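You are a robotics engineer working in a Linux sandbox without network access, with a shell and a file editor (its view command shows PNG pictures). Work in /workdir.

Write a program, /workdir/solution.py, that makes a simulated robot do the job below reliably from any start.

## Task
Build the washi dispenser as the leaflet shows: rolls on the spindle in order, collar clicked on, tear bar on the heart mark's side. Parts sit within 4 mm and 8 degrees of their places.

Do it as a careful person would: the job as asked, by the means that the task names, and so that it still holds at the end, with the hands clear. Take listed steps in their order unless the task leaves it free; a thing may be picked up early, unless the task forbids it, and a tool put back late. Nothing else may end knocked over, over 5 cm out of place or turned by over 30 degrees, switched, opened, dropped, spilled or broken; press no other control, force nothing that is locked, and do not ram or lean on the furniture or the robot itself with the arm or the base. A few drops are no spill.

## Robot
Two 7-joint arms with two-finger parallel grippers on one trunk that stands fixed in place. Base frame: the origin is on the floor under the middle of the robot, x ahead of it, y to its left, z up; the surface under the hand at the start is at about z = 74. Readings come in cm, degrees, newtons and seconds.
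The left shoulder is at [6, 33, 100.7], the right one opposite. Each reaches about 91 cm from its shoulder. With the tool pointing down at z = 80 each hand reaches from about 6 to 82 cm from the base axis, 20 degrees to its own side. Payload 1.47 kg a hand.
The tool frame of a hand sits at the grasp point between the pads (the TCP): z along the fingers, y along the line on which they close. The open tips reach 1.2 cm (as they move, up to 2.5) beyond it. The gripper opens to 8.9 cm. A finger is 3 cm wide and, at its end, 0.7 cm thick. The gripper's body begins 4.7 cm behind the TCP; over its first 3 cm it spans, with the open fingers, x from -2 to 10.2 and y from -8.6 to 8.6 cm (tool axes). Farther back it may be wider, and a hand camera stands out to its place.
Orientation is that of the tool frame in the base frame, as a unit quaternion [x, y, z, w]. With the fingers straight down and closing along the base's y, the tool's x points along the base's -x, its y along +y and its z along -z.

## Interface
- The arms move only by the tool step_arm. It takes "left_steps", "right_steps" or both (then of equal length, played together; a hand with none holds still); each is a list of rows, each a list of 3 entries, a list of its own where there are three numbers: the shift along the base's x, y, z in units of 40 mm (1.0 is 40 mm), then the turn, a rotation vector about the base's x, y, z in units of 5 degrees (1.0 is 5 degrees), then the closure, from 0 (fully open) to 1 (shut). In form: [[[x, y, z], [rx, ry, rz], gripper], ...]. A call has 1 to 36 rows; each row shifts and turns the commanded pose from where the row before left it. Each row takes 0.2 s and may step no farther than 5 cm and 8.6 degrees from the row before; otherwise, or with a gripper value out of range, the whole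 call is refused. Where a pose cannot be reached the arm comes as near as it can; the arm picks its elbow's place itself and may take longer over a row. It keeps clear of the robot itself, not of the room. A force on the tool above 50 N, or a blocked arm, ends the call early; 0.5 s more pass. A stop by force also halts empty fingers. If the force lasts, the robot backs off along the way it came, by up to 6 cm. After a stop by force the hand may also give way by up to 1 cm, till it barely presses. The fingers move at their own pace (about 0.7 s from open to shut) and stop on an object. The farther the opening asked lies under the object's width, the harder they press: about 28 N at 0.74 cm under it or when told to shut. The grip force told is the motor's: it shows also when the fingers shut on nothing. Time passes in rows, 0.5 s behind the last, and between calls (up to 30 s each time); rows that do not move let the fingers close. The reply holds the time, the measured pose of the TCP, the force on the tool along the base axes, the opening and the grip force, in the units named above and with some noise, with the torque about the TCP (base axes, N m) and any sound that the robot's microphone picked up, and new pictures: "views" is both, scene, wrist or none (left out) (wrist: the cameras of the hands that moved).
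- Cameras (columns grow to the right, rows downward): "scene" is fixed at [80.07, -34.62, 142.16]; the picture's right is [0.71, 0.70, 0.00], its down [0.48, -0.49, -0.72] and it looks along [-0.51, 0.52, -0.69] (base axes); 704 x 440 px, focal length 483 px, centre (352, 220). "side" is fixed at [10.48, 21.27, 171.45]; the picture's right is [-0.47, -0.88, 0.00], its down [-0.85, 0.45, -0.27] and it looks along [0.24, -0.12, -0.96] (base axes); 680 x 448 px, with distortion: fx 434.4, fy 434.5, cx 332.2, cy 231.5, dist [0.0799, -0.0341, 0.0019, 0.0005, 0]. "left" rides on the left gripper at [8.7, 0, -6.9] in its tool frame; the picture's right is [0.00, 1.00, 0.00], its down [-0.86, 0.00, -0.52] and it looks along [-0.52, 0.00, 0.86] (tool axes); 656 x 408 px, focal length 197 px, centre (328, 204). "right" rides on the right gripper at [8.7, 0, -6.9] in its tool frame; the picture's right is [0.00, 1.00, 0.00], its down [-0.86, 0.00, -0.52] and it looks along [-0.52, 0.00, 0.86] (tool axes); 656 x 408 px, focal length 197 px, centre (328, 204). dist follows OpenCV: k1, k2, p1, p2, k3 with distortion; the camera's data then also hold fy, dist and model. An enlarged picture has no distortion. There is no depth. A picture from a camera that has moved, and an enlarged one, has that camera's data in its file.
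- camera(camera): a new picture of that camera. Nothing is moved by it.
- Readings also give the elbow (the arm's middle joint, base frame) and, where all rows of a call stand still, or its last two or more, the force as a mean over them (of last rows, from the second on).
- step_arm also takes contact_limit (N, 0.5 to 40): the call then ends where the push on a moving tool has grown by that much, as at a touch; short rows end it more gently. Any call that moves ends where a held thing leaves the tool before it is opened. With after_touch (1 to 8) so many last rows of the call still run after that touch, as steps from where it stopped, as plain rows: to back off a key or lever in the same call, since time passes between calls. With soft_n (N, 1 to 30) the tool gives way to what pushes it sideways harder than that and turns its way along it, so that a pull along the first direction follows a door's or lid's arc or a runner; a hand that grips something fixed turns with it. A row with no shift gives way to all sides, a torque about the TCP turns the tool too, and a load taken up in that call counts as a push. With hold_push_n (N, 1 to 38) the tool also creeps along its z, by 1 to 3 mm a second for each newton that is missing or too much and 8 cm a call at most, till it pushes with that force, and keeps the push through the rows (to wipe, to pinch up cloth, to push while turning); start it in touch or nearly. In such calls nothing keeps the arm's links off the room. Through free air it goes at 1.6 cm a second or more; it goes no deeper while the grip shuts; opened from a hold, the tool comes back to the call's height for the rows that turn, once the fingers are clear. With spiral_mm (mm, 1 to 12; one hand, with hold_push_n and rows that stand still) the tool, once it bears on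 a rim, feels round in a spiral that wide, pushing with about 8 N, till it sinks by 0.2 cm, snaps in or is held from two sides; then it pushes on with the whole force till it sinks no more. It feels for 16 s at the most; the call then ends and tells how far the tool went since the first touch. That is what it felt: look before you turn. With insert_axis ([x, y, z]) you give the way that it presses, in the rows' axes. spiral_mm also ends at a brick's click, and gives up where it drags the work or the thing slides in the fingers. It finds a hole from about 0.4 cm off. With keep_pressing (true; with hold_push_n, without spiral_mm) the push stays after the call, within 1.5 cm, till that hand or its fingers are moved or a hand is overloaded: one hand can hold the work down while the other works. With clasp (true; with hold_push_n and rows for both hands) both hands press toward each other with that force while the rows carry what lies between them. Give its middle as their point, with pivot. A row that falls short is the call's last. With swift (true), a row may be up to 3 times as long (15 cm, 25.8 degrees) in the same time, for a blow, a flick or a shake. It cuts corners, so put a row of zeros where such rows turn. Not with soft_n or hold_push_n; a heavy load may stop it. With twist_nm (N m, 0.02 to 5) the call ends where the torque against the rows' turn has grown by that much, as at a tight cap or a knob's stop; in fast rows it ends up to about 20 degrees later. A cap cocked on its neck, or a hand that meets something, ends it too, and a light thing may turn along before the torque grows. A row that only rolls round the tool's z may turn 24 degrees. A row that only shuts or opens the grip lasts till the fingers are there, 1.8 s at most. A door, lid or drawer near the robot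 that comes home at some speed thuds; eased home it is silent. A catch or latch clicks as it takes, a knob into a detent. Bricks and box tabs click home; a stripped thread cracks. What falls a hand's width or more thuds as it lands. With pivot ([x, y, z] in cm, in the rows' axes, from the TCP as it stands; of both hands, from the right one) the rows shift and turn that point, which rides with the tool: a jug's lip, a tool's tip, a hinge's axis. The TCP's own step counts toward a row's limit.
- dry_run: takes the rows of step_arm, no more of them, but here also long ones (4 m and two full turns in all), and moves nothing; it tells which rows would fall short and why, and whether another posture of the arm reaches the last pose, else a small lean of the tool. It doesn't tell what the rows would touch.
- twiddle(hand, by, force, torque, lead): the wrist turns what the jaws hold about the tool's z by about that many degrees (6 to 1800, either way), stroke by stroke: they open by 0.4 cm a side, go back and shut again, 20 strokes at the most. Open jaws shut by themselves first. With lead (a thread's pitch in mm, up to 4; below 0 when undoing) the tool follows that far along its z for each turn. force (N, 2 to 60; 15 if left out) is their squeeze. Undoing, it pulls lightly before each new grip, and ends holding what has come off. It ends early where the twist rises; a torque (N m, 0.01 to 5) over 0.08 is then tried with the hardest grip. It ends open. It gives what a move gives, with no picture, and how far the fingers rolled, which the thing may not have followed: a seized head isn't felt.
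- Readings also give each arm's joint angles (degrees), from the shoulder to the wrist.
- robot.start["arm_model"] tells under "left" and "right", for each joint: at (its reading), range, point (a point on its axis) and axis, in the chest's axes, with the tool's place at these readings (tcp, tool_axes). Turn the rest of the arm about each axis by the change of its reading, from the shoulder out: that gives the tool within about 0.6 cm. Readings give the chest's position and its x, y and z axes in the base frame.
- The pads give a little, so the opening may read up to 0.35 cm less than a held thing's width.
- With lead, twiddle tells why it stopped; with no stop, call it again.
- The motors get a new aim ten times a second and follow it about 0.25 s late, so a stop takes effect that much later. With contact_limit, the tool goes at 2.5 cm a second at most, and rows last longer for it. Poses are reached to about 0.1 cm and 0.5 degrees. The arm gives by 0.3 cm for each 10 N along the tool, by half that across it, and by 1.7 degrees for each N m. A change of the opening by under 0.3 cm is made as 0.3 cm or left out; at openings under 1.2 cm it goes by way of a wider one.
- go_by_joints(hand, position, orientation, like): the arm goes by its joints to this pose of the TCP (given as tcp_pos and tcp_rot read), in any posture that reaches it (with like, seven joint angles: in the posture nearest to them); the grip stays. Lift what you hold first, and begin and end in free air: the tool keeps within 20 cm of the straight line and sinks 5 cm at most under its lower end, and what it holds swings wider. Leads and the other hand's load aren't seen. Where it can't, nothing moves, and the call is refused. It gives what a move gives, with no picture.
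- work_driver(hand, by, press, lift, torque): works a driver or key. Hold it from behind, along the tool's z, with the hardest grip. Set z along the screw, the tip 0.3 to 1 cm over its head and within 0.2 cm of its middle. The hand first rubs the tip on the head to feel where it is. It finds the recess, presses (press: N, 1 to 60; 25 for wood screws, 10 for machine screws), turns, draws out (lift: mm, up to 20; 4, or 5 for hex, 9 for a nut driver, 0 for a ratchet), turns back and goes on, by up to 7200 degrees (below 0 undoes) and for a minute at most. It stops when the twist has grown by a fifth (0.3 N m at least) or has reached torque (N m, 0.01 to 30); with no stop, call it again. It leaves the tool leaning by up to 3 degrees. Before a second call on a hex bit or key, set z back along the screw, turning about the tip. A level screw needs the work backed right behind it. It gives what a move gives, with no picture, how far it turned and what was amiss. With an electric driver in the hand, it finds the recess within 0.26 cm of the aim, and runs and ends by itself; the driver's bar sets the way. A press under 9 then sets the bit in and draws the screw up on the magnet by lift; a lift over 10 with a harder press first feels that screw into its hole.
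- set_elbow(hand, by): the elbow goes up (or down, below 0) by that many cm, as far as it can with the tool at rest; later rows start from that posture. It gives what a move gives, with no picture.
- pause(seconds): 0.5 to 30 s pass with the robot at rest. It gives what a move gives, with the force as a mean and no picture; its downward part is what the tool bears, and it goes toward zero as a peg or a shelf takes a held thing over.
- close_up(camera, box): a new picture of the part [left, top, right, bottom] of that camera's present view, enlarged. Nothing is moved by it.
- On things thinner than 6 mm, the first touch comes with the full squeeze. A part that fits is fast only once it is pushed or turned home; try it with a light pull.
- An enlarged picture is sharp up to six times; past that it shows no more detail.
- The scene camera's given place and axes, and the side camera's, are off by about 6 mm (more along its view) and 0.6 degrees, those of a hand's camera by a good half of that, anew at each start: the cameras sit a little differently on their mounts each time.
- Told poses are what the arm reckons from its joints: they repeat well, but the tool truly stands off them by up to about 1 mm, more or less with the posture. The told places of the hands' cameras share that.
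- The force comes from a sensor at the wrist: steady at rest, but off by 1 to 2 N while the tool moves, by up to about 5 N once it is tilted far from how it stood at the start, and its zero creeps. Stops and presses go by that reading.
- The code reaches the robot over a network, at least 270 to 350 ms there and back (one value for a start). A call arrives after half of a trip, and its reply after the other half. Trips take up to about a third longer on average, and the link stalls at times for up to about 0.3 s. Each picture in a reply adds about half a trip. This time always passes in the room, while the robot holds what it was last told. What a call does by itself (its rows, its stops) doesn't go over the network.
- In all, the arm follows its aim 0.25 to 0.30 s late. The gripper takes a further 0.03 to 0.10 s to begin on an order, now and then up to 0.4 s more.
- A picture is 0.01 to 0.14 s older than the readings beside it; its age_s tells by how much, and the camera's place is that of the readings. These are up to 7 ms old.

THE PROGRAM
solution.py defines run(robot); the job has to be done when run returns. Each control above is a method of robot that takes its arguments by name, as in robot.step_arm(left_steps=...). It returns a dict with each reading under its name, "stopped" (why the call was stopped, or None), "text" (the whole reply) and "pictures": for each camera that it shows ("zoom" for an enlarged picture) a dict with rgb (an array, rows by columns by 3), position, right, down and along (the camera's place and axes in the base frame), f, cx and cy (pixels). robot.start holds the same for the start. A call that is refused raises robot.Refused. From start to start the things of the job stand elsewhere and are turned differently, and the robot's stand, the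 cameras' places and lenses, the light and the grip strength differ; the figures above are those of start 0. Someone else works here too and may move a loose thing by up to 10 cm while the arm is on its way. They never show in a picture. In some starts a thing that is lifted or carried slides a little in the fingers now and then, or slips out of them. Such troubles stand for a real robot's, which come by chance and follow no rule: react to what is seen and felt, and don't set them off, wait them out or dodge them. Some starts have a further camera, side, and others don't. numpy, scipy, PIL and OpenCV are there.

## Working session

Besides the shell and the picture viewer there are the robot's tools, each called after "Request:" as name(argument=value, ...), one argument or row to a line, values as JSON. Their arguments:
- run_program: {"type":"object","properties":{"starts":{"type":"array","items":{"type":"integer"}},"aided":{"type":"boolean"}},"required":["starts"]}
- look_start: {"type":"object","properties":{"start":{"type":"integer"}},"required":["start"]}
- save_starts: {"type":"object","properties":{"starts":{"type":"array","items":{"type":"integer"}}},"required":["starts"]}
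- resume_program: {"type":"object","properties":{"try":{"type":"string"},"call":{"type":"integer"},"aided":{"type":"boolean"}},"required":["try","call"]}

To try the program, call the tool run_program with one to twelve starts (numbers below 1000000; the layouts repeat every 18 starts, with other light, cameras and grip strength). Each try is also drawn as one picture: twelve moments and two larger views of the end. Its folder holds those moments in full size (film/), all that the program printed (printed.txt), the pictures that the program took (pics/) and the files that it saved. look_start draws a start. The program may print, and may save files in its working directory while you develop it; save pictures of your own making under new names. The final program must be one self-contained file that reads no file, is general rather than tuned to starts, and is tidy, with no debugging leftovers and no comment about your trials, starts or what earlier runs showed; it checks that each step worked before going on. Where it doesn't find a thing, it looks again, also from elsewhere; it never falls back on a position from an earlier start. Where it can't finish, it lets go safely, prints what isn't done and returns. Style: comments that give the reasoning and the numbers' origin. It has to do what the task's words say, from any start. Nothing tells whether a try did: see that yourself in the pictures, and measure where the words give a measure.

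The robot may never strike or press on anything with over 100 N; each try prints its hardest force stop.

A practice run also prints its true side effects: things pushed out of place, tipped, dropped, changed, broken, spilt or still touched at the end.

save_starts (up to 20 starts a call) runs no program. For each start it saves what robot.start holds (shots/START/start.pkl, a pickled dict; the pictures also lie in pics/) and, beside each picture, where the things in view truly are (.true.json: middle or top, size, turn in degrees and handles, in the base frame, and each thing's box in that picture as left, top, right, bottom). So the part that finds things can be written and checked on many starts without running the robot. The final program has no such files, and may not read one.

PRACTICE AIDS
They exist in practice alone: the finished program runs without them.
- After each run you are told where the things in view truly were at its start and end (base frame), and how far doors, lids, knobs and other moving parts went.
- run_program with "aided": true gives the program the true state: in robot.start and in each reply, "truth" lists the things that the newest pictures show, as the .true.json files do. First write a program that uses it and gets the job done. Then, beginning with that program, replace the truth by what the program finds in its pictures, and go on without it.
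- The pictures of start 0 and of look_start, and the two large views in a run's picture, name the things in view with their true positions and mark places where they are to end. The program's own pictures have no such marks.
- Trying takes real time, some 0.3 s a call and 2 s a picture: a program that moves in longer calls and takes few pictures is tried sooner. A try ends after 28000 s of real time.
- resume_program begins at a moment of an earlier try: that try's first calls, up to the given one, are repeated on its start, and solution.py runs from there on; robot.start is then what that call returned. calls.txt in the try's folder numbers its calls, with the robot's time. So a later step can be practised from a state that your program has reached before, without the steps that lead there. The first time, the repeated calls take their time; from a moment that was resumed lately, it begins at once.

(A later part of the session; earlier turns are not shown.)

```bash
cd /workdir; cat src/50_place.py src/60_survey.py
```

```text
# ------------------------------------------------------------------ the workplace

class Thing:
    """Something on the table. Its pose is None while it is not known, and once it is built into another."""

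    def __init__(self, name, shape, T=None):
        self.name, self.shape, self.pose = name, shape, T


class Part(Thing):
    def __init__(self, name, kind):
        super().__init__(name, kind.shape)
        self.kind = kind
        self.hints = []         # where it is worth looking first

    def lose(self):
        if self.pose is not None:
            self.hints = [self.pose] + self.hints[:2]
        self.pose = None


# The robot's own platform and the pole on it, as the scene camera shows them.
PLINTH = Shape(2).box((-15, 17), (-55, 55), (60, 75)).box((-8, 9), (-5, 5), (75, 150))

# The room that loose parts can take up before they are found: the spindle is 13 cm long and may stand.
UNSEEN = Shape(20).box((15, 85), (-60, 60), (TABLE_Z, TABLE_Z + 14.5))


class Workplace:
    """The two arms among the things on the table: where they can go and what they can see."""

    def __init__(self, robot):
        self.robot = robot
        self.arms = [Arm(robot, "left"), Arm(robot, "right")]
        self.things = [Thing("table", TABLE, np.eye(4)), Thing("plinth", PLINTH, np.eye(4))]

    def other(self, arm):
        return self.arms[arm is self.arms[0]]

    def scenery(self, *without):
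        """All that is known to stand about, as (shape, pose), but for what the hands hold."""
        without += tuple(arm.load for arm in self.arms)
        return [(thing.shape, thing.pose) for thing in self.things if thing.pose is not None and thing not in without]

    def room(self, arm, q, scenery, other_q, width=None):
        """How far the arm at the joints q, with its load, is from the scenery and from the other arm."""
        other = self.other(arm)
        shapes, links = arm.shapes(arm.kin.forward(q)[0], width), arm.kin.links(q)
        scenery, others = scenery + other.shapes(other.kin.forward(other_q)[0]), other.kin.links(other_q)
        return min(gap(shapes, scenery), np.linalg.norm(links[:, None] - others, axis=2).min() - 2 * LINK_R,
                   *(shape.distance(carry(inv(T), others)).min() - LINK_R for shape, T in shapes),
                   *(shape.distance(carry(inv(T), links)).min() - LINK_R for shape, T in scenery))

    def route(self, arm, goal, scenery):
        """Joint waypoints to the goal: straight there if that is clear, else over raised points."""
        def room(q):
            return self.room(arm, q, scenery, self.other(arm).joints)

        def raised(q, height):
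            T = arm.kin.forward(q)[0]
            return arm.kin.solve(shifted(T, max(height - T[2, 3], 0) * Z), q, 0)[0]

        def clear(a, b):
            # A way keeps 2 cm from everything, for the models' errors, unless its own ends are tighter.
            least = min(room(a), room(b))
            least = min(2.0, least - 0.1 * abs(least) - 0.01)
            return all(room(a + share * (b - a)) > least for share in span(0, 1, 0.04 / max(np.abs(b - a).max(), 0.04)))

        if room(goal) < 0.2:
            return None
        ways = [[goal]]
        for height in (90, 96, 103, 112):
            up, over = raised(arm.joints, height), raised(goal, height)
            ways += [[up, goal], [over, goal], [up, over, goal]]
        ways.append([up, arm.rest, over, goal])
        for way in ways:
            if (all(q is not None and room(q) > 0.2 for q in way)
                    and all(clear(a, b) for a, b in zip([arm.joints] + way, way))):
                return way
        return None

    def travel(self, arm, goal, unseen=False, insist=True):
        """Take the arm to these joints; the other arm is sent to rest if it is in the way."""
        scenery = self.scenery() + [(UNSEEN, np.eye(4))] * unseen
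        way = self.route(arm, goal, scenery)
        if way is None and insist and not self.other(arm).load:
            self.travel(self.other(arm), self.other(arm).rest, unseen, False)
            way = self.route(arm, goal, scenery)
        if way is None:
            raise Trouble(f"there is no clear way for the {arm.side} arm")
        for q in way:
            if np.abs(q - arm.joints).max() > 0.01:
                arm.swing_to(q)

    def screens(self, arm):
        """What of the two hands can stand in the way of this hand's camera."""
        return hand_at(arm.tool, arm.width)[:2] + hand_at(self.other(arm).tool, self.other(arm).width)

    def look(self, arm, points, margin=0.0):
        """A close-up of the points, and of that much round them, by that hand's camera."""
        points = (np.asarray(points)[:, None] + margin * np.vstack([np.eye(3), -np.eye(3)])).reshape(-1, 3)
        reply = self.robot.close_up(camera=arm.side, box=arm.frame_round(points))
        return View(reply["pictures"]["zoom"], arm.mount, self.screens(arm))

    def look_from_above(self, arms, target, azimuths, elevation, distance):
        """Bring the arm that gets there most easily to a view of the target from one of these azimuths."""
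        scenery = self.scenery() + [(UNSEEN, np.eye(4))]

        def candidate(arm, azimuth, aim):
            yield abs(aim - 15) / 50
            q, cost = arm.kin.posture(arm.vantage(target, azimuth, elevation, distance, aim))
            yield cost
            yield 0.2 * np.abs(q - arm.joints).max() if self.room(arm, q, scenery, self.other(arm).rest) > 2 else np.inf
            return arm, q

        best = cheapest(candidate(*case) for case in itertools.product(arms, azimuths, (15, 28, 2)))
        if best is None:
            return None
        arm, other = best[0], self.other(best[0])
        if not other.load and np.linalg.norm(other.tool[:2, 3] - target[:2]) < 28:
            self.travel(other, other.rest, unseen=True)
        self.travel(*best, unseen=True)
        return arm


def block(centre, half):
    """The corners of an upright box."""
    return centre + np.array(list(itertools.product((-1, 1), repeat=3))) * half


def level(T, z):
    return pose((T[0, 3], T[1, 3], z), turn(heading(T[:3, 0]) * Z))


# ------------------------------------------------------------------ finding the kit

BASES = Kind(BASE, stances(BASE_H, UPRIGHT, range(0, 180, 4)), [], turns=(np.eye(3), turn(180 * Z)), sure=0.6)

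# Where the camera goes to look for parts, on the board: its middle, then round it for what was hidden or strayed.
LOOKOUTS = [(2, -2), (8, 18), (8, -20), (-14, -14), (-14, 16), (22, 0), (0, -36), (0, 36)]


class Survey(Workplace):
    """The workplace with the kit in it."""

    def __init__(self, robot):
        super().__init__(robot)
        self.board, self.stand, self.leaflet = Thing("board", BOARD), Thing("stand", STAND), Thing("leaflet", LEAFLET)
        self.fixtures = [Thing("fixture", shape) for shape in HOLDERS + NEIGHBOURS]
        self.base, self.spindle = Part("base", BASES), Part("spindle", SPINDLES)
        self.rolls = [Part(f"{colour} roll", ROLLS) for colour in ROLL_COLOURS]
        self.collar, self.bar = Part("collar", COLLARS), Part("tear bar", BARS)
        self.cheeks = [Part(f"{which} cheek", CHEEKS) for which in ("first", "second")]
        # The parts that are on their own, those first that are surest to be told from all else.
        self.parts = [self.base, *self.cheeks, self.bar, *self.rolls, self.collar, self.spindle]
        self.things += [self.board, self.stand, self.leaflet, *self.fixtures, *self.parts]

    def find_board(self):
        """Roughly, from the pictures given at the start, or else from new ones."""
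        def views():
            for arm in self.arms[::-1]:
                yield View(self.robot.start["pictures"][arm.side], arm.mount, self.screens(arm))
            for y in (0, -20, 20):
                arm = self.look_from_above(self.arms, np.array([42, y, BOARD_Z]), range(0, 360, 45), 80, 45)
                if arm:
                    yield View(self.robot.camera(camera=arm.side)["pictures"][arm.side], arm.mount, self.screens(arm))

        for view in views():
            board, base = (best_fit([Fit(shape, T, [1, 1, 0.5, 0.5, 0.5, 4])
                                     for _, T in propose(view, shape, lying, (22, 72, -30, 30), 4, step)], [view])
                           for shape, lying, step in ((BOARD, stances(0, UPRIGHT, range(0, 360, 4)), 1.2),
                                                      (BASE, BASES.stances, 0.7)))
            if board.score > 0.55 and base.score > BASES.sure:
                self.set_board(board.pose)
                self.base.pose = level(base.pose, BOARD_Z + BASE_H)
                # The leaflet stands some way behind the board and about square to it.
                leaflet = best_fit([Fit(LEAFLET, board.pose @ pose((x, 0, -1), turn(a * Z)), [2, 4, 0.1, 0.1, 0.1, 4])
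                                    for x in (19, 23) for a in (-9, 0, 9)], [view])
                self.leaflet.pose = (level(leaflet.pose, TABLE_Z) if leaflet.score > 0.5
                                     else self.board.pose @ pose((19, 0, -1)))
                return
        raise Trouble("the kit's board and base are not to be seen")

    def set_board(self, T):
        for thing in [self.board] + self.fixtures:
            thing.pose = level(T, BOARD_Z)
        self.stand.pose = self.board.pose @ STAND_ON_BOARD
        for part, holder in zip(self.cheeks + [self.bar], RACK_SLOTS + [BAR_REST]):
            part.hints = [self.board.pose @ holder]

    def calibrate(self, arm):
        """Find how the camera sits on the hand: only the true mount puts the base in one place from all sides."""
        views, matches = [], []
        for azimuth, elevation in ((0, 75), (75, 60), (150, 70), (-150, 60), (-75, 70)):
            if self.look_from_above([arm], self.base.pose[:3, 3], (azimuth, azimuth - 20, azimuth + 20), elevation, 28):
                view = self.look(arm, carry(self.base.pose, BASE.wire), 1.3)
                fit = Fit(BASE, self.base.pose, [0.8, 0.8, 0.6, 0.7, 0.7, 1.5]).settle([view])
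                if fit.score > BASES.sure:
                    views.append(view)
                    matches += fit.matches
        if len(views) < 3:
            raise Trouble(f"the {arm.side} camera saw too little of the base")
        # The doubts: the base lies level on the board; told poses are good to 0.4 mm and mounts to 5 mm.
        fit = Fit(BASE, self.base.pose, [1, 1, 0.1, 0.1, 0.1, 3])
        fit.matches = matches
        arm.mount = arm.mount @ adjust([fit], views, [0.04] * 3 + [0.05] * 3, 0.5)
        self.base.pose = level(fit.pose, BOARD_Z + BASE_H)

    def measure_board(self):
        """Again, now with calibrated cameras."""
        arm = self.look_from_above(self.arms, carry(self.board.pose, (*LOOKOUTS[0], 0)), range(0, 360, 45), 85, 42)
        if arm:
            view = self.look(arm, carry(self.board.pose, block((4, 0, 0), (24, 30, 0))))
            board = Fit(BOARD, self.board.pose, [0.6, 0.6, 0.3, 0.3, 0.3, 1]).settle([view], self.scenery(self.board, self.stand, *self.fixtures))
            if board.score > 0.5:
                self.set_board(board.pose)
            leaflet = Fit(LEAFLET, self.leaflet.pose, [0.8, 0.8, 0.1, 0.1, 0.1, 1.5]).settle([view])
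            if leaflet.score > 0.5:
                self.leaflet.pose = level(leaflet.pose, TABLE_Z)

    def find_heart(self):
        """Turn the base's frame so that the heart, a red mark amid one long side, is on its -x side."""
        for elevation in (50, 50, 65, 65):
            side = carry(self.base.pose, [(-5.2, y, z) for y in span(-2, 2, 0.1) for z in span(-1.7, -0.3, 0.1)])
            azimuths = heading(-self.base.pose[:3, 0]) + np.array([0, -25, 25, -45, 45])
            arm = self.look_from_above(self.arms, side.mean(0), azimuths, elevation, 28)
            if arm:
                view = self.look(arm, side, 3)
                colours = view.colours(side[view.shows(side, self.screens_of(self.base))]) + 1
                redness = np.log(colours[:, 0] / colours[:, 1])
                if len(colours) and (redness > np.median(redness) + 0.3).sum() > 15:
                    return
            self.base.pose = self.base.pose @ BASES.turns[1]
        raise Trouble("the heart mark is not to be seen")

    def screens_of(self, *parts):
        """The things that can hide these parts. What they rest on, and room that is only kept free, can't."""
        return self.scenery(*parts, self.board, *self.things[:2], *self.fixtures[len(HOLDERS):])

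    def examine(self, arm, part, guess, shift=0.4, tilt=8):
        """Take a close look where the part may be; returns its fit and the view."""
        view = self.look(arm, carry(guess, part.shape.wire), 1.5)
        guesses = [guess]
        if part.kind in (ROLLS, COLLARS):
            # A disc's face looks much the same when it is tipped as far the other way from the line of sight.
            sight = unit(view.eye - guess[:3, 3])
            face = 0.7 * np.sign(guess[:3, 2] @ sight) * guess[:3, 2]
            flip = swing(face, 2 * (face @ sight) * sight - face)
            guesses.append(pose(guess[:3, 3] + face - flip @ face, flip @ guess[:3, :3]))
        else:
            tilt /= 2
        return best_fit([part.kind.fit(part.shape, T, shift, tilt) for T in guesses], [view], self.screens_of(part)), view

    def grounded(self, part, T, eye):
        """One picture tells depth poorly, so slide the part along the line of sight till it rests on something."""
        ray = unit(T[:3, 3] - eye)
        for holder in RACK_SLOTS * (part.kind is CHEEKS) + [BAR_REST] * (part.kind is BARS):
            holder = self.board.pose @ holder
            if apart(T, part.kind.nearest(T, holder))[0] < 2:
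                return shifted(T, ray * (holder[2, 3] - T[2, 3]) / ray[2])
        for step in span(-1, 1, 0.02):
            points = carry(shifted(T, step * ray), part.shape.wire)
            if min(points[:, 2].min() - TABLE_Z, BOARD.distance(carry(inv(self.board.pose), points)).min()) < 0:
                return shifted(T, step * ray)
        return T

    def identify(self, arm, part, guess):
        """If a part of this kind is at the guess, note where; a roll is told by its colour."""
        fit, view = self.examine(arm, part, guess)
        if fit.score < part.kind.sure:
            return False
        if part.kind is ROLLS:
            part = self.rolls[roll_colour(view, fit.pose)]
        if part not in self.missing():
            return False
        part.pose = self.grounded(part, fit.pose, view.eye)
        return True

    def missing(self):
        return [part for part in self.parts if part.pose is None]

    def search(self, wanted):
        """Find the parts whose places aren't known, till the wanted ones are."""
        for lookout in LOOKOUTS:
            centre = carry(self.board.pose, (*lookout, 0))
            arm = self.look_from_above(self.arms, centre, range(0, 360, 45), 85, 42)
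            if not arm:
                continue
            for part in self.missing():
                any(part.pose is not None or self.identify(arm, part, hint) for hint in part.hints)
            tiles = []
            for kind in dict.fromkeys(part.kind for part in self.missing()):
                if not tiles:
                    spots = [centre + (x, y, 0) for x in (-12, 12) for y in (-16, 16)]
                    tiles = [(self.look(arm, block(spot, (14, 18, 0))), spot) for spot in spots]
                known = self.scenery(self.board, *self.things[:2])
                found = [item for view, (x, y, _) in tiles for item in
                         propose(view, kind.shape, kind.stances, (x - 12, x + 12, y - 16, y + 16), 6, known=known)]
                misses = 0
                for score, guess in distinct(found, 2):
                    sought = [part for part in self.missing() if part.kind is kind]
                    if not sought or misses > 2 or score < 0.15:
                        break
                    misses += not self.identify(arm, sought[0], guess)
            if not set(wanted) & set(self.missing()):
                return
        raise Trouble("not found: " + ", ".join(part.name for part in self.missing()))


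def roll_colour(view, T):
    """Which roll this is: the colour of its face beside that of its white core, so the light cancels out."""
    face = np.sign(T[:3, 2] @ (view.eye - T[:3, 3])) * ROLL_H / 2
    t = np.linspace(0, 2 * np.pi, 60)
    core, tape = (carry(T, np.c_[r * np.cos(t), r * np.sin(t), face + 0 * t]) for r in (1.625, 1.9))
    seen = view.shows(core) & view.shows(tape)
    colour = np.median(view.colours(tape[seen]) / (view.colours(core[seen]) + 1), axis=0) if seen.any() else np.ones(3)
    return int(np.linalg.norm(np.log(np.array(list(ROLL_COLOURS.values())) / (colour + 0.01)), axis=1).argmin())
```

```bash
cd /workdir; cat src/70_job.py dev/tail.py
```

```text
# ------------------------------------------------------------------ the job

class Joint:
    """Where a part goes: its place in a host, into which it is lowered from straight above.

    It first meets the host at mouth above its place and is measured at hover above it. It may be let go
    up to slide above its place, and is pressed home with push newtons.
    """

    def __init__(self, part, host, place, mouth, hover, slide=0.0, push=4.0):
        self.part, self.host, self.place = part, host, place
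        self.mouth, self.hover, self.slide, self.push = mouth, hover, slide, push

    @property
    def pose(self):
        return self.host.pose @ self.place


def crowding(shapes, scenery):
    """A cost for coming near things: none from 1.5 cm on, and out of the question under 1 mm."""
    gaps = np.array([gap(shapes, [thing], 1.5) for thing in scenery])
    return np.inf if gaps.min() < 0.1 else (0.4 / gaps - 0.4 / 1.5).sum()


def backed(T, by):
    return T @ pose(-by * Z)


def loosened(width):
    """The opening that lets a part go. Under 1.2 cm the gripper would first open wider of itself."""
    return max(width + 0.7, 1.3)


class Job(Survey):
    def __init__(self, robot):
        super().__init__(robot)
        self.shunned = []       # tool poses that led to trouble, so that another try differs

    def shun(self, arm, T):
        return sum(arm is who and apart(T, there)[0] < 3 and apart(T, there)[1] < 25 for who, there in self.shunned)

    # -------------------------------------------------- planning

    def plan_place(self, arm, joint, hold, width):
        """The best way to bring a part that is held like this to its place: (cost, joints, tool pose, height)."""
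        part, scenery = joint.part, self.scenery(joint.part)

        def candidate(spin):
            seat = joint.pose @ spin @ inv(hold)
            yield np.inf if seat[2, 2] > -0.3 else 0
            for height in span(0, joint.slide, 0.3):
                T = shifted(seat, height * Z)
                if gap(hand_at(T, width)[1:], scenery) > 0.45:
                    break
            costs = [height / 4 + self.shun(arm, T)]
            costs.append(crowding(hand_at(T, loosened(width)) + hand_at(backed(T, 3), loosened(width)), scenery))
            yield sum(costs)
            hover = shifted(seat, joint.hover * Z)
            q, cost = arm.kin.posture(hover, (T, backed(T, 5)))
            yield cost
            yield 0 if self.room(arm, q, scenery, self.other(arm).rest, width) > 0.5 else np.inf
            return sum(costs) + cost, q, T, height

        return cheapest(candidate(spin) for spin in part.kind.spins) or (np.inf, None, None, None)

    def plan_pick(self, joint):
        """The best way to take a part up such that it can be built in: (arm, joints, grasp, turn, opening)."""
        part, scenery = joint.part, self.scenery(joint.part)

        @functools.lru_cache(None)
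        def placing(arm, grasp):
            return self.plan_place(arm, joint, inv(grasp.tool), grasp.width)

        @functools.lru_cache(None)
        def tightness(grasp, k):
            T = part.pose @ turns[k] @ grasp.tool
            return min((crowding(hand_at(T, grasp.width) + hand_at(T, opening) + hand_at(backed(T, 2.5), opening), scenery)
                        + 1.2 / (opening - grasp.width), opening)
                       for opening in (grasp.width + 1.8, max(grasp.width + 0.8, 1.3)))

        def candidate(arm, grasp, k):
            T = part.pose @ turns[k] @ grasp.tool
            yield grasp.cost + self.shun(arm, T) + (1 + T[2, 2] if T[2, 2] < -0.3 else np.inf)
            cost, opening = tightness(grasp, k)
            yield cost
            q, cost = arm.kin.posture(backed(T, 6), (T, shifted(T, 6 * Z)))
            yield cost
            yield 0 if self.room(arm, q, self.scenery(), self.other(arm).rest) > 0.6 else np.inf
            cost, there = placing(arm, grasp)[:2]
            yield cost
            yield 0.1 * np.abs(there - q).max()
            return arm, q, grasp, turns[k], opening

        turns = [flip @ spin for flip in part.kind.turns for spin in part.kind.spins]
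        best = cheapest(candidate(*case) for case in itertools.product(self.arms, part.kind.grasps, range(len(turns))))
        if best is None:
            raise Trouble(f"there is no way to take the {part.name}")
        return best

    def post_observer(self, arm, joint, tools):
        """Bring the other hand's camera to where it sees the joint across this hand's line of sight."""
        observer, part = self.other(arm), joint.part
        held = tools[0] @ arm.hold
        target = (carry(held, part.shape.middle) + joint.pose[:3, 3]) / 2
        own = heading(carry(tools[0], CAMERA_AT) - target)
        scenery, holder = self.scenery(), [shape for T in tools for shape in arm.shapes(T)]
        screens = self.screens_of() + arm.shapes(tools[0])

        def candidate(azimuth, elevation, distance, aim):
            yield 2 * (1 - abs(np.sin(np.radians(azimuth - own)))) + elevation / 40 + distance / 20 + abs(aim) / 50
            T = observer.vantage(target, azimuth, elevation, distance, aim)
            eye, hand = carry(T, CAMERA_AT), hand_at(T, OPEN)
            for shape, at in ((part.shape, held), (joint.host.shape, joint.host.pose)):
                points = carry(at, shape.outline(carry(inv(at), eye))[::4, :3])
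                seen = in_sight(points, eye, [screen for screen in screens if screen[0] is not shape] + hand[:1])
                yield 3 * (1 - seen.mean())
            yield 0 if gap(hand, scenery + holder) > 2.5 else np.inf
            q, cost = observer.kin.posture(T)
            yield cost
            yield 0.2 * np.abs(q - observer.joints).max() if self.room(observer, q, scenery, arm.joints) > 2 else np.inf
            yield 0 if self.route(observer, q, scenery) else np.inf
            return q

        q = cheapest(candidate(*case) for case in itertools.product(range(0, 360, 20), (25, 40, 55), (25, 33), (0, 14)))
        if q is None:
            return []
        self.travel(observer, q, insist=False)
        return [observer]

    # -------------------------------------------------- handling

    def pick(self, joint):
        """Take the part up. It is looked at again from just above, in case it has been moved."""
        part = joint.part
        for _ in range(3):
            arm, q, grasp, turned, opening = self.plan_pick(joint)
            before = part.pose = part.pose @ turned
            self.travel(arm, q)
            arm.open_to(opening)
            fit, view = self.examine(arm, part, before)
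            if fit.score < part.kind.sure:
                self.shunned.append((arm, before @ grasp.tool))
                raise Trouble(f"the {part.name} is no longer where it was")
            part.pose = self.grounded(part, fit.pose, view.eye)
            T = part.pose @ grasp.tool
            if apart(before, part.pose)[0] < 1 and crowding(hand_at(T, opening), self.scenery(part)) < np.inf:
                break
        self.attempt = arm, T
        arm.move(backed(T, 3.5), contact_limit=6)
        arm.move(T, 0.5, contact_limit=6)
        arm.open_to(grasp.width - 1)
        if abs(arm.width - grasp.width + 0.1) > min(0.35, grasp.width * 0.6):
            raise Trouble(f"the fingers closed to {arm.width:.1f} cm on the {part.name}")
        # Closing has drawn the part to the middle between the pads.
        hold = inv(arm.tool) @ part.pose
        arm.take(part, shifted(hold, (inv(grasp.tool) - hold)[1, 3] * Y))
        arm.move(shifted(arm.tool, 2.5 * Z), 0.4, contact_limit=15)
        arm.move(shifted(arm.aim, 4 * Z))
        return arm

    def sight(self, arm, joint, eyes):
        """Measure the held part and its host against each other, from the same pictures."""
        part, host = joint.part, joint.host
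        near = carry(host.pose, host.shape.wire)
        near = near[np.linalg.norm(near - joint.pose[:3, 3], axis=1) < 11]
        views = [self.look(eye, np.vstack([near, carry(part.pose, part.shape.wire)]), 0.8) for eye in eyes]

        def fits():
            # Between the pads a part can slide and pivot, but only in their plane. An upright spindle can wobble.
            wobble = 1.5 if host is self.spindle else 0.3
            return [Fit(part.shape, part.pose, [0.35, 0.12, 0.35, 1, 4, 1], arm.tool[:3, :3],
                        carry(arm.tool, (tip(arm.width) - 0.8) * Z)),
                    Fit(host.shape, host.pose, [0.25, 0.25, 0.15, wobble, wobble, 0.01 if host is self.spindle else 1])]

        screens = [self.screens_of(), self.screens_of(host) + [(part.shape, part.pose)]]
        both = fits()
        for view in views:
            for fit, alone, hiding in zip(both, fits(), screens):
                if alone.settle([view], hiding).score > 0.35:
                    fit.matches += alone.matches
        for slack in (2.5, 1.6, 1.3):
            # The two arms' told poses disagree by a millimetre or two.
            adjust(both, views[1:], [0.15] * 3 + [0.25] * 3)
            screens[1][-1] = part.shape, both[0].pose
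            for fit, hiding in zip(both, screens):
                fit.match(views, hiding, slack)
        return both

    def bring(self, arm, joint):
        """Carry the held part over its place and line it up there; returns the tool's pose for letting go."""
        part = joint.part
        for _ in range(4):
            cost, q, T, height = self.plan_place(arm, joint, arm.hold, arm.width)
            if q is None:
                raise Trouble(f"the {part.name} can't be built in as it is held")
            self.attempt = arm, T
            self.travel(arm, q)
            eyes = [arm] + self.post_observer(arm, joint, (arm.tool, T, backed(T, 5)))
            held, host = self.sight(arm, joint, eyes)
            if min(held.score, host.score) < 0.35:
                self.shunned.append(self.attempt)
                continue
            joint.host.pose = host.pose
            arm.take(part, inv(arm.tool) @ held.pose)
            goal = shifted(part.kind.nearest(part.pose, joint.pose) @ inv(arm.hold), height * Z)
            distance, turning = apart(goal, T)
            if distance < 0.8 and turning < 4:
                return goal, height
        raise Trouble(f"the {part.name} and its place can't be made out")

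    def lower(self, arm, joint, goal, height):
        """Down into the joint, feeling for contact; tells whether the part got to its depth."""
        bias = np.zeros(3)
        for above in (0.9, 0.3):
            # The arm settles up to 1 mm off its aim, but much the same all the way down: aim off by that.
            T = shifted(goal, (joint.mouth - height + above) * Z)
            arm.move(shifted(T, bias), 0.5, contact_limit=5)
            bias += (T - arm.tool)[:3, 3] * (1, 1, 0)
        deep = shifted(goal, bias - (0 if height else 0.3 + joint.push * 0.04) * Z)
        arm.line(deep, 0.2, contact_limit=max(joint.push, 8))
        return arm.tool[2, 3] - goal[2, 3] < 0.2

    def let_go(self, arm):
        width, arm.load = arm.width, None
        arm.open_to(loosened(width + 0.1))
        arm.move(backed(arm.tool, 3), 0.6, contact_limit=10)
        arm.move(backed(arm.aim, 2))
        arm.open_to(OPEN)

    def build_in(self, joint):
        part = joint.part
        arm = self.pick(joint)
        for _ in range(3):
            goal, height = self.bring(arm, joint)
            if self.lower(arm, joint, goal, height):
                break
            self.shunned.append(self.attempt)
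            arm.move(shifted(goal, (joint.hover - height) * Z), 0.6)
        else:
            raise Trouble(f"the {part.name} doesn't go in")
        self.let_go(arm)
        guess = part.kind.nearest(part.pose, joint.pose)
        part.pose = None
        fit, view = self.examine(arm, part, guess, 0.2, 3)
        part.pose = fit.pose
        distance, off = apart(fit.pose, part.kind.nearest(fit.pose, joint.pose))
        print(part.name, round(fit.score, 2), round(distance, 2), round(off, 1))
        if joint.host is not self.stand:
            joint.host.shape = joint.host.shape.joined(part.shape, joint.place)
            self.parts.remove(part)
            part.pose = None

    def joints(self):
        """The leaflet's steps in their order."""
        spindle, base = self.spindle, self.base
        yield Joint(spindle, self.stand, pose(-FLANGE_FOOT * Z), 1.35, 3)
        for k, roll in enumerate(self.rolls):
            seat = FLANGE_TOP + (k + 0.5) * ROLL_H
            yield Joint(roll, spindle, pose(seat * Z), BARREL_END + ROLL_H / 2 - seat, PIN_END + 2.2 - seat,
                        slide=max(1.5 - seat, 0))
        yield Joint(self.collar, spindle, pose((BARREL_END + COLLAR_H / 2) * Z), PIN_END - BARREL_END, 5.3, push=25)
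        spindle.kind, spindle.shape = LOADEDS, LOADED
        self.find_heart()
        for cheek, y in zip(self.cheeks, (-SLOT_Y, SLOT_Y)):
            yield Joint(cheek, base, pose(y * Y), TAB, 3.2, push=12)
        yield Joint(spindle, base, pose((NOTCH_X, 0, NOTCH_Z + PIN_R), turn(90 * X)), 3.2, 4.3)
        yield Joint(self.bar, base, pose((SLIT_X, 0, SLIT_Z + BAR_H / 2), turn(90 * Z)), SLIT_TOP - SLIT_Z, 2.8, push=10)


def run(robot):
    job = Job(robot)
    job.find_board()
    for arm in job.arms:
        job.calibrate(arm)
    job.measure_board()
    job.search(job.parts)
    for joint in job.joints():
        job.build_in(joint)
    for arm in job.arms:
        job.travel(arm, arm.rest)


# ---- dev only
import pickle,time,os,re,traceback
np.set_printoptions(precision=2,suppress=True,linewidth=200)
_L=open('log.txt','w'); _N=[0]; _T=[0]; _t0=time.time(); _REC=[]
def log(*a): print(f'[{_T[0]:.0f}s #{_N[0]}]',*a,file=_L,flush=True)
class Proxy:
    def __init__(s,r): s._r=r; s.start=r.start; s.Refused=r.Refused
    def __getattr__(s,n):
        f=getattr(s._r,n)
        def g(**k):
            _N[0]+=1; r=f(**k); _T[0]=r.get('time',_T[0])
            t=r['text']
            if n in('step_arm','go_by_joints','pause'):
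                x=[l for l in t.split('\n') if not re.match(r'(time|left_|right_|chest)',l) and l.strip()]
                if x: log('  TEXT',n,x)
            if n=='close_up': s.last=r['pictures']['zoom']
            return r
        return g
def _overlay(view,items,others=(),text=''):
    im=np.uint8(view.rgb[:,:,::-1]).copy()
    for sh,T in items:
        for u in view.trace(sh,T,[o for o in others if o[0] is not sh]+[o for o in items if o[0] is not sh])[1]: cv2.circle(im,tuple(int(a) for a in np.round(u*8)),6,(0,255,0),-1,shift=3)
    cv2.putText(im,text,(4,400),0,.55,(0,0,255),2)
    return im
def wrap(cls,name):
    def deco(f):
        old=getattr(cls,name); setattr(cls,name,lambda s,*a,**k:f(old,s,*a,**k))
    return deco
@wrap(Arm,'line')
def _(old,s,T,*a,**k):
    r=old(s,T,*a,**k); log('  line',s.side,T[:3,3],'err',s.tool[:3,3]-T[:3,3],rotvec(s.tool[:3,:3]@T[:3,:3].T),'F',s.reply[s.side+'_ft_force'],'w',s.width,s.reply['stopped'] or ''); return r
@wrap(Arm,'swing_to')
def _(old,s,q,*a,**k):
    r=old(s,q,*a,**k); log('  swing',s.side,s.tool[:3,3],np.degrees(s.joints).round(),'dq',np.degrees(np.abs(s.joints-q).max()).round(1)); return r
@wrap(Arm,'open_to')
def _(old,s,w):
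    r=old(s,w); log('  open',s.side,round(w,2),'->',s.width,s.reply[s.side+'_gripper_force'],'F',s.reply[s.side+'_ft_force']); return r
_V=[]
@wrap(Workplace,'look')
def _(old,s,arm,*a,**k):
    v=old(s,arm,*a,**k); v.n=_N[0]; v.rec=dict(pic=s.robot.last,side=arm.side,mount=arm.mount,tools={x.side:(x.tool,x.width) for x in s.arms}); _V.append(v); del _V[:-3]; return v
@wrap(Survey,'examine')
def _(old,s,arm,part,guess,*a,**k):
    f,v=old(s,arm,part,guess,*a,**k)
    log('examine',part.name,round(f.score,2),f.count,f.pose[:3,3],f.pose[:3,2],'d',np.array(apart(f.pose,guess)))
    cv2.imwrite(f'o{v.n:03d}_{part.name.split()[0]}.jpg',_overlay(v,[(part.shape,f.pose)],s.screens_of(part),f'{v.n} {part.name} {f.score:.2f}'))
    _REC.append(dict(what='examine',name=part.name,n=v.n,view=v.rec,pose=f.pose,guess=guess,score=f.score))
    return f,v
@wrap(Job,'sight')
def _(old,s,arm,joint,eyes):
    p0,h0=joint.part.pose,joint.host.pose
    a,b=old(s,arm,joint,eyes); V=_V[-len(eyes):]
    log('sight',joint.part.name,len(eyes),round(a.score,2),a.count,a.change,'| host',round(b.score,2),b.count,b.change,'| obs',[(v.pose-v.told@e.mount)[:3,3] for v,e in zip(V,eyes)][1:])
    for v in V: cv2.imwrite(f'o{v.n:03d}_sight.jpg',_overlay(v,[(joint.part.shape,a.pose),(joint.host.shape,b.pose)],s.screens_of(joint.host),f'{v.n} {joint.part.name} {a.score:.2f} {b.score:.2f}'))
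    _REC.append(dict(what='sight',name=joint.part.name,hostname=joint.host.name,n=V[0].n,views=[v.rec for v in V],pose=a.pose,host=b.pose,guess=p0,hostguess=h0,place=joint.place))
    return a,b
@wrap(Job,'plan_pick')
def _(old,s,joint,*a,**k):
    t=time.time(); r=old(s,joint,*a,**k); g=r[2]
    log('PLAN',joint.part.name,r[0].side,np.degrees(r[1]).round(),'w',g.width,'G',g.tool[:3,3],g.tool[:3,2],'open',r[4],f'{time.time()-t:.1f}s'); return r
@wrap(Job,'lower')
def _(old,s,arm,joint,goal,height):
    r=old(s,arm,joint,goal,height); log('LOWER',joint.part.name,r,'height',height,'off',arm.tool[:3,3]-goal[:3,3]); return r
@wrap(Survey,'calibrate')
def _(old,s,arm):
    r=old(s,arm); log('CAL',arm.side,arm.mount[:3,3],rotvec(arm.mount),s.base.pose[:3,3]); return r
_rc=roll_colour
def roll_colour(view,T):
    k=_rc(view,T)
    face = np.sign(T[:3, 2] @ (view.eye - T[:3, 3])) * ROLL_H / 2; t = np.linspace(0, 2 * np.pi, 60)
    core, tape = (carry(T, np.c_[r * np.cos(t), r * np.sin(t), face + 0 * t]) for r in (1.625, 1.9))
    log('colour',list(ROLL_COLOURS)[k],np.median(view.colours(tape)/(view.colours(core)+1),axis=0),np.median(view.colours(core),axis=0)); return k
_ti=Trouble.__init__
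def _init(s,*a): log('TROUBLE',*a); _ti(s,*a)
Trouble.__init__=_init
_run=run
def run(robot):
    try: _run(Proxy(robot))
    except Exception: log(traceback.format_exc()); print(traceback.format_exc()[-500:])
    finally:
        pickle.dump(_REC,open('rec.pkl','wb')); log('END real',round(time.time()-_t0))
```

```bash
cd /workdir; ls runs/010_start13 | head -100 | tr '\n' ' '; grep -n "PLAN collar" runs/010_start13/log.txt; awk '/PLAN collar/,/PLAN first cheek/' runs/010_start13/log.txt | cut -c1-230; grep -c TEXT runs/010_start13/log.txt
```

```text
calls.txt film film.png log.txt o025_first.jpg o026_second.jpg o027_tear.jpg o032_pink.jpg o033_pink.jpg o034_pink.jpg o035_pink.jpg o036_teal.jpg o037_teal.jpg o038_collar.jpg o039_spindle.jpg o040_spindle.jpg o041_spindle.jpg o044_spindle.jpg o054_sight.jpg o055_sight.jpg o063_spindle.jpg o066_pink.jpg o075_sight.jpg o076_sight.jpg o083_sight.jpg o084_sight.jpg o087_sight.jpg o088_sight.jpg o096_pink.jpg o101_teal.jpg o110_sight.jpg o111_sight.jpg o115_sight.jpg o116_sight.jpg o123_sight.jpg o124_sight.jpg o130_sight.jpg o131_sight.jpg o139_teal.jpg o144_orange.jpg o153_sight.jpg o154_sight.jpg o162_orange.jpg o167_purple.jpg o176_sight.jpg o177_sight.jpg o184_sight.jpg o185_sight.jpg o192_sight.jpg o193_sight.jpg o201_purple.jpg o205_black.jpg o214_sight.jpg o215_sight.jpg o222_sight.jpg o223_sight.jpg o230_sight.jpg o231_sight.jpg o239_black.jpg o244_collar.jpg o253_sight.jpg o254_sight.jpg o262_collar.jpg o268_first.jpg o276_sight.jpg o277_sight.jpg o280_sight.jpg o281_sight.jpg o289_first.jpg o294_second.jpg o302_sight.jpg o303_sight.jpg o311_second.jpg o316_spindle.jpg o326_sight.jpg o327_sight.jpg o330_sight.jpg o331_sight.jpg o336_sight.jpg o337_sight.jpg o340_sight.jpg o341_sight.jpg pics printed.txt rec.pkl solution.py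 342:[466s #239] PLAN collar right [ 31.  16.  -0. 120.   1.  44. 151.] w 3.8 G [0.   0.   2.12] [ 0.  0. -1.] open 5.6 0.6s
[466s #239] PLAN collar right [ 31.  16.  -0. 120.   1.  44. 151.] w 3.8 G [0.   0.   2.12] [ 0.  0. -1.] open 5.6 0.6s
[471s #240]   swing left [ 27.98  41.26 108.7 ] [-19. -48.  -1. 136.  -1.  92. -20.] dq 0.9
[478s #241]   swing right [48.66 -6.81 95.99] [ 26.   6.   5. 111.   0.  63. 151.] dq 5.3
[479s #242]   swing right [48.67 -6.84 83.73] [ 31.  16.   0. 120.   1.  44. 151.] dq 0.2
[481s #243]   TEXT step_arm ["right joints allow a turn about the tool's z of: [30.0, -360.0]"]
[481s #243]   open right 5.6 -> 5.55 0.0 F [-0.2, -0.1, 0.2]
[481s #244] examine collar 0.78 229 [48.84 -6.9  75.65] [-0. -0.  1.] d [0.26 0.48]
[484s #245]   TEXT step_arm ["right joints allow a turn about the tool's z of: [30.0, -360.0]"]
[484s #245]   line right [48.86 -6.89 81.21] err [-0.02  0.04  0.05] [-0.01 -0.18 -0.25] F [0.0, 0.4, 0.2] w 5.55 
[486s #246]   TEXT step_arm ["right joints allow a turn about the tool's z of: [60.0, -360.0]"]
[486s #246]   line right [48.86 -6.88 77.71] err [-0.03 -0.    0.01] [-0.07 -0.08 -0.25] F [0.4, 0.3, 0.3] w 5.55 
[488s #247]   TEXT step_arm ["right joints allow a turn about the tool's z of: [60.0, -360.0]"]
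[488s #247]   open right 2.8 -> 3.8 25.5 F [0.3, 0.4, 0.4]
[490s #248]   TEXT step_arm ["right joints allow a turn about the tool's z of: [60.0, -360.0]"]
[490s #248]   line right [48.83 -6.88 80.26] err [ 0.03  0.07 -0.05] [0.1  0.06 0.  ] F [0.0, 0.0, -0.4] w 3.8 
[492s #249]   TEXT step_arm ["right joints allow a turn about the tool's z of: [30.0, -360.0]"]
[492s #249]   line right [48.83 -6.88 84.26] err [0.01 0.   0.  ] [0.1  0.06 0.  ] F [0.2, 0.3, -0.2] w 3.8 
[493s #250]   swing right [48.82 -6.86 95.98] [ 32.   6.  -1. 111.   0.  63. 152.] dq 0.1
[497s #251]   swing right [ 49.17 -13.64  93.99] [ 24.   2.   0. 119.   0.  59.  39.] dq 0.5
[502s #252]   swing left [47.09 -2.21 98.8 ] [ 28.  -1.   6. 124.  40.  39. 106.] dq 6.1
[502s #254] sight collar 2 0.51 309 [-0.13  0.03 -0.04 -0.36  0.05  0.  ] | host 0.61 1706 [ 0.01 -0.07  0.03 -0.25  0.11 -0.  ] | obs [array([-0.03, -0.18, -0.07])]
[506s #255]   TEXT step_arm ["right joints allow a turn about the tool's z of: [130.0, -210.0]"]
[506s #255]   line right [ 49.34 -13.64  92.11] err [ 0.02  0.05 -0.04] [-0.18 -0.03  0.  ] F [-0.3, 0.4, -0.6] w 3.8 
[507s #256]   TEXT step_arm ["right joints allow a turn about the tool's z of: [130.0, -210.0]"]
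[507s #256]   line right [ 49.31 -13.69  91.51] err [-0.   -0.02  0.01] [-0.18 -0.03  0.  ] F [0.0, -0.2, -0.3] w 3.8 
[512s #257]   TEXT step_arm ["right joints allow a turn about the tool's z of: [140.0, -210.0]"]
[512s #257]   line right [ 49.34 -13.63  87.36] err [0.29 0.1  1.17] [ 0.07 -0.76 -0.  ] F [-3.1, -0.9, 19.2] w 3.8 
[512s #257] LOWER collar True height 0.0 off [ 0.29  0.11 -0.13]
[514s #258]   TEXT step_arm ["right joints allow a turn about the tool's z of: [140.0, -210.0]"]
[514s #258]   open right 4.6 -> 4.6 0.1 F [0.0, 0.1, 0.4]
[517s #259]   TEXT step_arm ["right joints allow a turn about the tool's z of: [130.0, -210.0]"]
[517s #259]   line right [ 49.56 -13.59  91.52] err [-0.02 -0.03 -0.05] [0. 0. 0.] F [-0.4, 0.1, -0.2] w 4.6 
[518s #260]   TEXT step_arm ["right joints allow a turn about the tool's z of: [130.0, -210.0]"]
[518s #260]   line right [ 49.55 -13.61  93.52] err [-0.  -0.1 -0.1] [ 0.1  -0.13 -0.  ] F [-0.3, 0.2, -0.3] w 4.6 
[520s #261]   TEXT step_arm ["right joints allow a turn about the tool's z of: [130.0, -210.0]"]
[520s #261]   open right 8.9 -> 8.88 0.0 F [0.0, 0.0, 0.0]
[520s #262] examine collar 0.6 215 [ 49.23 -13.59  86.59] [ 0. -0.  1.] d [0.08 0.46]
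[524s #263]   swing left [ 28.02  41.25 108.69] [-19. -48.  -1. 135.  -1.  92. -20.] dq 1.1
[529s #264]   swing right [ 22.35 -11.17  94.7 ] [  62.  -61.    1.  171.  -17.   52. -134.] dq 1.0
[529s #265] PLAN first cheek left [ 36. -11.  -0. 145.   0.  46. -54.] w 0.6 G [0.   0.   4.69] [ 0.  0. -1.] open 2.4 0.1s
152
```

```bash
cd /workdir; grep TEXT runs/010_start13/log.txt | grep -v "allow a turn about the tool's z of: \[[-0-9., ]*\]\"\]$" | head; grep -v TEXT runs/010_start13/log.txt | grep -E "LOWER|sight|TROUBLE" | cut -c1-200; grep -v TEXT runs/010_start13/log.txt | grep -B1 LOWER | grep line | cut -c1-200; sed -n 255,260p runs/010_start13/calls.txt | cut -c1-300
```

```text
[101s #58]   TEXT step_arm ["right joints allow a turn about the tool's z of: [30.0, -330.0]", "stopped in row 11 (right hand): the force on the tool changed by as much as was asked; the commanded pose now lies on the row's line, as far along as the tool got"]
[142s #79]   TEXT step_arm ["right joints allow a turn about the tool's z of: [240.0, -110.0]", "stopped in row 7 (right hand): the force on the tool changed by as much as was asked; the commanded pose now lies on the row's line, as far along as the tool got"]
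[219s #119]   TEXT step_arm ["right joints allow a turn about the tool's z of: [170.0, -190.0]", "stopped in row 6 (right hand): the force on the tool changed by as much as was asked; the commanded pose now lies on the row's line, as far along as the tool got"]
[234s #127]   TEXT step_arm ["right joints allow a turn about the tool's z of: [140.0, -210.0]", "stopped in row 6 (right hand): the force on the tool changed by as much as was asked; the commanded pose now lies on the row's line, as far along as the tool got"]
[344s #180]   TEXT step_arm ["right joints allow a turn about the tool's z of: [110.0, -240.0]", "stopped in row 7 (right hand): the force on the tool changed by as much as was asked; the commanded pose now lies on the row's line, as far along as the tool got"]
[361s #188]   TEXT step_arm ["right joints allow a turn about the tool's z of: [230.0, -120.0]", "stopped in row 8 (right hand): the force on the tool changed by as much as was asked; the commanded pose now lies on the row's line, as far along as the tool got"]
[381s #196]   TEXT step_arm ["right joints allow a turn about the tool's z of: [60.0, -300.0]", "stopped in row 21 (right hand): the force on the tool changed by as much as was asked; the commanded pose now lies on the row's line, as far along as the tool got"]
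[423s #218]   TEXT step_arm ["right joints allow a turn about the tool's z of: [190.0, -160.0]", "stopped in row 8 (right hand): the force on the tool changed by as much as was asked; the commanded pose now lies on the row's line, as far along as the tool got"]
[440s #226]   TEXT step_arm ["right joints allow a turn about the tool's z of: [60.0, -290.0]", "stopped in row 8 (right hand): the force on the tool changed by as much as was asked; the commanded pose now lies on the row's line, as far along as the tool got"]
[460s #234]   TEXT step_arm ["right joints allow a turn about the tool's z of: [290.0, -70.0]", "stopped in row 14 (right hand): the force on the tool changed by as much as was asked; the commanded pose now lies on the row's line, as far along as the tool got"]
[94s #55] sight spindle 2 0.49 613 [-0.34  0.13  0.23 -0.22  0.75 -0.57] | host 0.63 180 [ 0.14 -0.2  -0.18 -0.21  0.43  0.34] | obs [array([0.07, 0.05, 0.03])]
[101s #58] LOWER spindle True height 0.0 off [-0.05 -0.01 -0.03]
[134s #76] sight pink roll 2 0.55 397 [-0.19 -0.17  0.21 -0.35 -1.18  0.05] | host 0.55 638 [-0.12 -0.01 -0.16  0.42 -0.39 -0.  ] | obs [array([ 0.21,  0.04, -0.29])]
[142s #79] LOWER pink roll False height 3.23125 off [0.04 0.03 4.36]
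[149s #84] sight pink roll 2 0.61 525 [ 0.42  0.09 -0.48  1.36 -9.67 -0.43] | host 0.48 699 [-0.08  0.08  0.11 -0.13 -0.52 -0.  ] | obs [array([-0.03,  0.06,  0.11])]
[155s #88] sight pink roll 2 0.61 345 [-0.04  0.02  0.09  0.12 -0.18 -0.  ] | host 0.48 693 [ 0.02  0.13  0.05 -0.86  0.46  0.  ] | obs [array([-0.12,  0.07,  0.15])]
[166s #91] LOWER pink roll True height 3.5250000000000004 off [-0.01 -0.01  0.15]
[203s #111] sight teal roll 2 0.52 313 [-0.23 -0.01  0.1   1.01 -7.39 -0.41] | host 0.52 914 [-0.03  0.05 -0.07 -0.28 -0.53  0.  ] | obs [array([ 0.09,  0.41, -0.27])]
[212s #116] sight teal roll 2 0.54 360 [-0.12  0.02  0.29  0.26 -1.25 -0.06] | host 0.52 864 [-0.16 -0.15 -0.13  0.21 -0.57 -0.  ] | obs [array([-0.34,  0.  , -0.15])]
[219s #119] LOWER teal roll False height 1.7454545454545456 off [-0.02  0.04  4.47]
[226s #124] sight teal roll 2 0.46 329 [ 0.21  0.   -0.3  -0.13  0.94  0.02] | host 0.53 855 [ 0.11  0.05  0.11 -0.3   0.42 -0.  ] | obs [array([-0.19,  0.07, -0.22])]
[234s #127] LOWER teal roll False height 1.4545454545454548 off [0.03 0.08 4.76]
[238s #131] sight teal roll 2 0.64 371 [ 0.17  0.07 -0.12 -0.14  0.31  0.05] | host 0.49 932 [ 0.13  0.    0.17  0.64  0.72 -0.  ] | obs [array([0.  , 0.03, 0.15])]
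[250s #134] LOWER teal roll True height 1.7454545454545456 off [-0.06  0.03 -0.14]
[281s #154] sight orange roll 2 0.42 460 [-0.02  0.04  0.07  0.71 -0.09 -0.01] | host 0.5 1051 [-0.04  0.07 -0.   -1.41 -0.14  0.  ] | obs [array([-0.08,  0.1 , -0.24])]
[293s #157] LOWER orange roll True height 0.5666666666666668 off [0.02 0.03 0.1 ]
[336s #177] sight purple roll 2 0.46 361 [-0.19  0.16 -0.01  0.09 -0.3  -0.01] | host 0.53 1234 [ 0.01 -0.1   0.1   0.98 -0.03  0.  ] | obs [array([-0.07, -0.01, -0.05])]
[344s #180] LOWER purple roll False height 0.0 off [0.06 0.05 3.08]
[353s #185] sight purple roll 2 0.49 411 [-0.16 -0.2   0.1   0.23 -0.6   0.07] | host 0.51 1238 [ 0.03 -0.   -0.01 -0.17  0.29  0.  ] | obs [array([ 0.01, -0.24, -0.3 ])]
[361s #188] LOWER purple roll False height 0.0 off [0.04 0.03 2.93]
[370s #193] sight purple roll 2 0.6 485 [ 0.28  0.16 -0.17 -0.39 -2.22 -0.08] | host 0.51 1215 [-0.04  0.02  0.07  0.23 -0.11 -0.  ] | obs [array([-0.07, -0.19,  0.07])]
[381s #196] LOWER purple roll True height 0.0 off [ 0.03 -0.04  0.01]
[415s #215] sight black roll 2 0.48 351 [-0.07  0.05  0.04  1.07 -0.42  0.01] | host 0.54 1395 [ 0.08  0.01 -0.01 -0.34  0.15  0.  ] | obs [array([-0.03, -0.27, -0.12])]
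[423s #218] LOWER black roll False height 0.0 off [ 0.02 -0.02  1.49]
[432s #223] sight black roll 2 0.48 453 [ 0.18  0.12 -0.1  -0.31  0.6  -0.04] | host 0.54 1386 [-0.04  0.   -0.    0.23  0.16 -0.  ] | obs [array([-0.09, -0.04, -0.09])]
[440s #226] LOWER black roll False height 0.0 off [0.03 0.1  1.56]
[450s #231] sight black roll 2 0.62 377 [ 0.04 -0.25 -0.35 -0.77 -0.5  -0.03] | host 0.54 1410 [ 0.02  0.03 -0.    0.18 -0.41 -0.  ] | obs [array([-0.12, -0.15,  0.04])]
[460s #234] LOWER black roll True height 0.0 off [ 0.   -0.01  0.08]
[502s #254] sight collar 2 0.51 309 [-0.13  0.03 -0.04 -0.36  0.05  0.  ] | host 0.61 1706 [ 0.01 -0.07  0.03 -0.25  0.11 -0.  ] | obs [array([-0.03, -0.18, -0.07])]
[512s #257] LOWER collar True height 0.0 off [ 0.29  0.11 -0.13]
[553s #277] sight first cheek 2 0.74 398 [-0.08 -0.03  0.83  0.13  2.5  -0.49] | host 0.88 476 [ 0.08  0.14 -0.01  0.06 -0.06  0.03] | obs [array([0.13, 0.06, 0.05])]
[566s #281] sight first cheek 2 0.66 508 [ 0.13 -0.07  0.13 -0.07  0.14  0.14] | host 0.89 491 [ 0.   -0.01  0.    0.   -0.04  0.  ] | obs [array([0.07, 0.11, 0.11])]
[574s #284] LOWER first cheek True height 0.0 off [ 0.05 -0.09 -0.05]
[608s #303] sight second cheek 2 0.75 405 [ 0.09 -0.06 -0.02  0.04 -3.3  -0.1 ] | host 0.78 914 [-0.02 -0.21  0.04 -0.12  0.13 -0.1 ] | obs [array([-0.09, -0.23,  0.02])]
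[616s #306] LOWER second cheek True height 0.0 off [-0.02  0.02  0.04]
[662s #327] sight spindle 2 0.17 462 [ 0.05 -0.02  0.17 -0.    0.75 -0.  ] | host 0.73 786 [ 0.05  0.1  -0.16 -0.11  0.13  0.07] | obs [array([ 0.04, -0.09, -0.21])]
[668s #331] sight spindle 2 0.08 468 [-0.05 -0.01 -0.    0.08 -1.26 -0.08] | host 0.72 894 [ 0.01  0.02  0.03 -0.02 -0.06 -0.01] | obs [array([-0.11, -0.22, -0.02])]
[682s #337] sight spindle 2 0.16 447 [-0.16 -0.    0.05 -0.42 -0.13  0.44] | host 0.74 925 [ 0.11  0.04  0.02 -0.08 -0.15  0.16] | obs [array([-0.14, -0.18, -0.05])]
[686s #341] sight spindle 2 0.18 455 [ 0.07 -0.05  0.22 -0.14  1.65  0.14] | host 0.74 841 [ 0.05  0.07 -0.06 -0.08  0.16 -0.  ] | obs [array([-0.01, -0.14, -0.11])]
[686s #341] TROUBLE the spindle and its place can't be made out
[101s #58]   line right [ 48.43 -12.08  80.25] err [-0.11 -0.02  0.43] [-0.2   0.11 -0.05] F [-0.4, 2.1, -0.7] w 3.0 stopped in row 11 (right hand): the force on the tool changed by as much as was ask
[142s #79]   line right [ 49.17 -13.4   84.02] err [0.06 0.08 4.36] [ 0.16  0.13 -0.08] F [-0.3, 0.3, 0.2] w 4.04 stopped in row 7 (right hand): the force on the tool changed by as much as was asked; 
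[166s #91]   line right [ 48.8  -13.81  84.2 ] err [0.01 0.04 0.15] [-0.44 -0.1   0.14] F [0.3, 0.0, 0.9] w 4.08 
[219s #119]   line right [ 49.32 -13.52  84.14] err [-0.07  0.03  4.47] [-0.2  -0.39  0.05] F [0.2, -0.1, 1.3] w 3.8 stopped in row 6 (right hand): the force on the tool changed by as much as was aske
[234s #127]   line right [ 49.13 -13.65  83.71] err [0.07 0.1  4.76] [-0.26  0.1   0.05] F [0.4, -0.3, 0.7] w 4.0 stopped in row 6 (right hand): the force on the tool changed by as much as was asked; 
[250s #134]   line right [ 49.25 -13.62  84.08] err [-0.12  0.1  -0.14] [-0.21 -0.07  0.05] F [0.5, -0.4, 0.5] w 4.04 
[293s #157]   line right [ 49.15 -13.56  84.17] err [ 0.01 -0.03  0.1 ] [-0.04 -0.16  0.01] F [0.0, -0.4, 0.2] w 4.16 
[344s #180]   line right [ 49.43 -13.66  84.69] err [-0.    0.04  3.54] [-0.05  0.03  0.15] F [-0.5, -0.5, 0.9] w 3.84 stopped in row 7 (right hand): the force on the tool changed by as much as was as
[361s #188]   line right [ 49.28 -13.31  84.78] err [0.01 0.06 3.39] [0.05 0.07 0.42] F [-0.3, 0.0, 0.0] w 4.08 stopped in row 8 (right hand): the force on the tool changed by as much as was asked; th
[381s #196]   line right [ 49.3  -13.58  84.67] err [-0.04 -0.11  0.47] [0.21 0.05 0.01] F [-0.7, -0.2, 1.0] w 4.04 stopped in row 21 (right hand): the force on the tool changed by as much as was aske
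[423s #218]   line right [ 49.09 -13.48  86.28] err [ 0.12 -0.02  1.95] [ 0.18  0.25 -0.52] F [-0.1, -0.3, 0.7] w 3.8 stopped in row 8 (right hand): the force on the tool changed by as much as was ask
[440s #226]   line right [ 49.41 -13.44  86.18] err [-0.02  0.04  2.02] [-0.21 -0.01  0.  ] F [-0.3, -0.3, 0.1] w 4.0 stopped in row 8 (right hand): the force on the tool changed by as much as was ask
[460s #234]   line right [ 49.33 -13.68  85.83] err [-0.01  0.04  0.54] [ 0.22 -0.19 -0.15] F [-0.9, -0.7, 2.0] w 4.04 stopped in row 14 (right hand): the force on the tool changed by as much as was a
[512s #257]   line right [ 49.34 -13.63  87.36] err [0.29 0.1  1.17] [ 0.07 -0.76 -0.  ] F [-3.1, -0.9, 19.2] w 3.8 
[574s #284]   line left [ 34.31 -13.71  81.96] err [0.04 0.02 0.73] [ 0.47 -0.   -0.28] F [0.0, 1.2, 0.8] w 0.6 stopped in row 13 (left hand): the force on the tool changed by as much as was asked; th
[616s #306]   line right [34.35 -2.59 80.82] err [-0.04  0.05  0.82] [-0.15  0.07  0.1 ] F [-0.5, -0.3, 1.3] w 0.6 stopped in row 13 (right hand): the force on the tool changed by as much as was asked
255 505.6 s step_arm
256 507.0 s step_arm
257 512.1 s step_arm
258 514.4 s step_arm
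259 517.0 s step_arm
260 518.3 s step_arm
```

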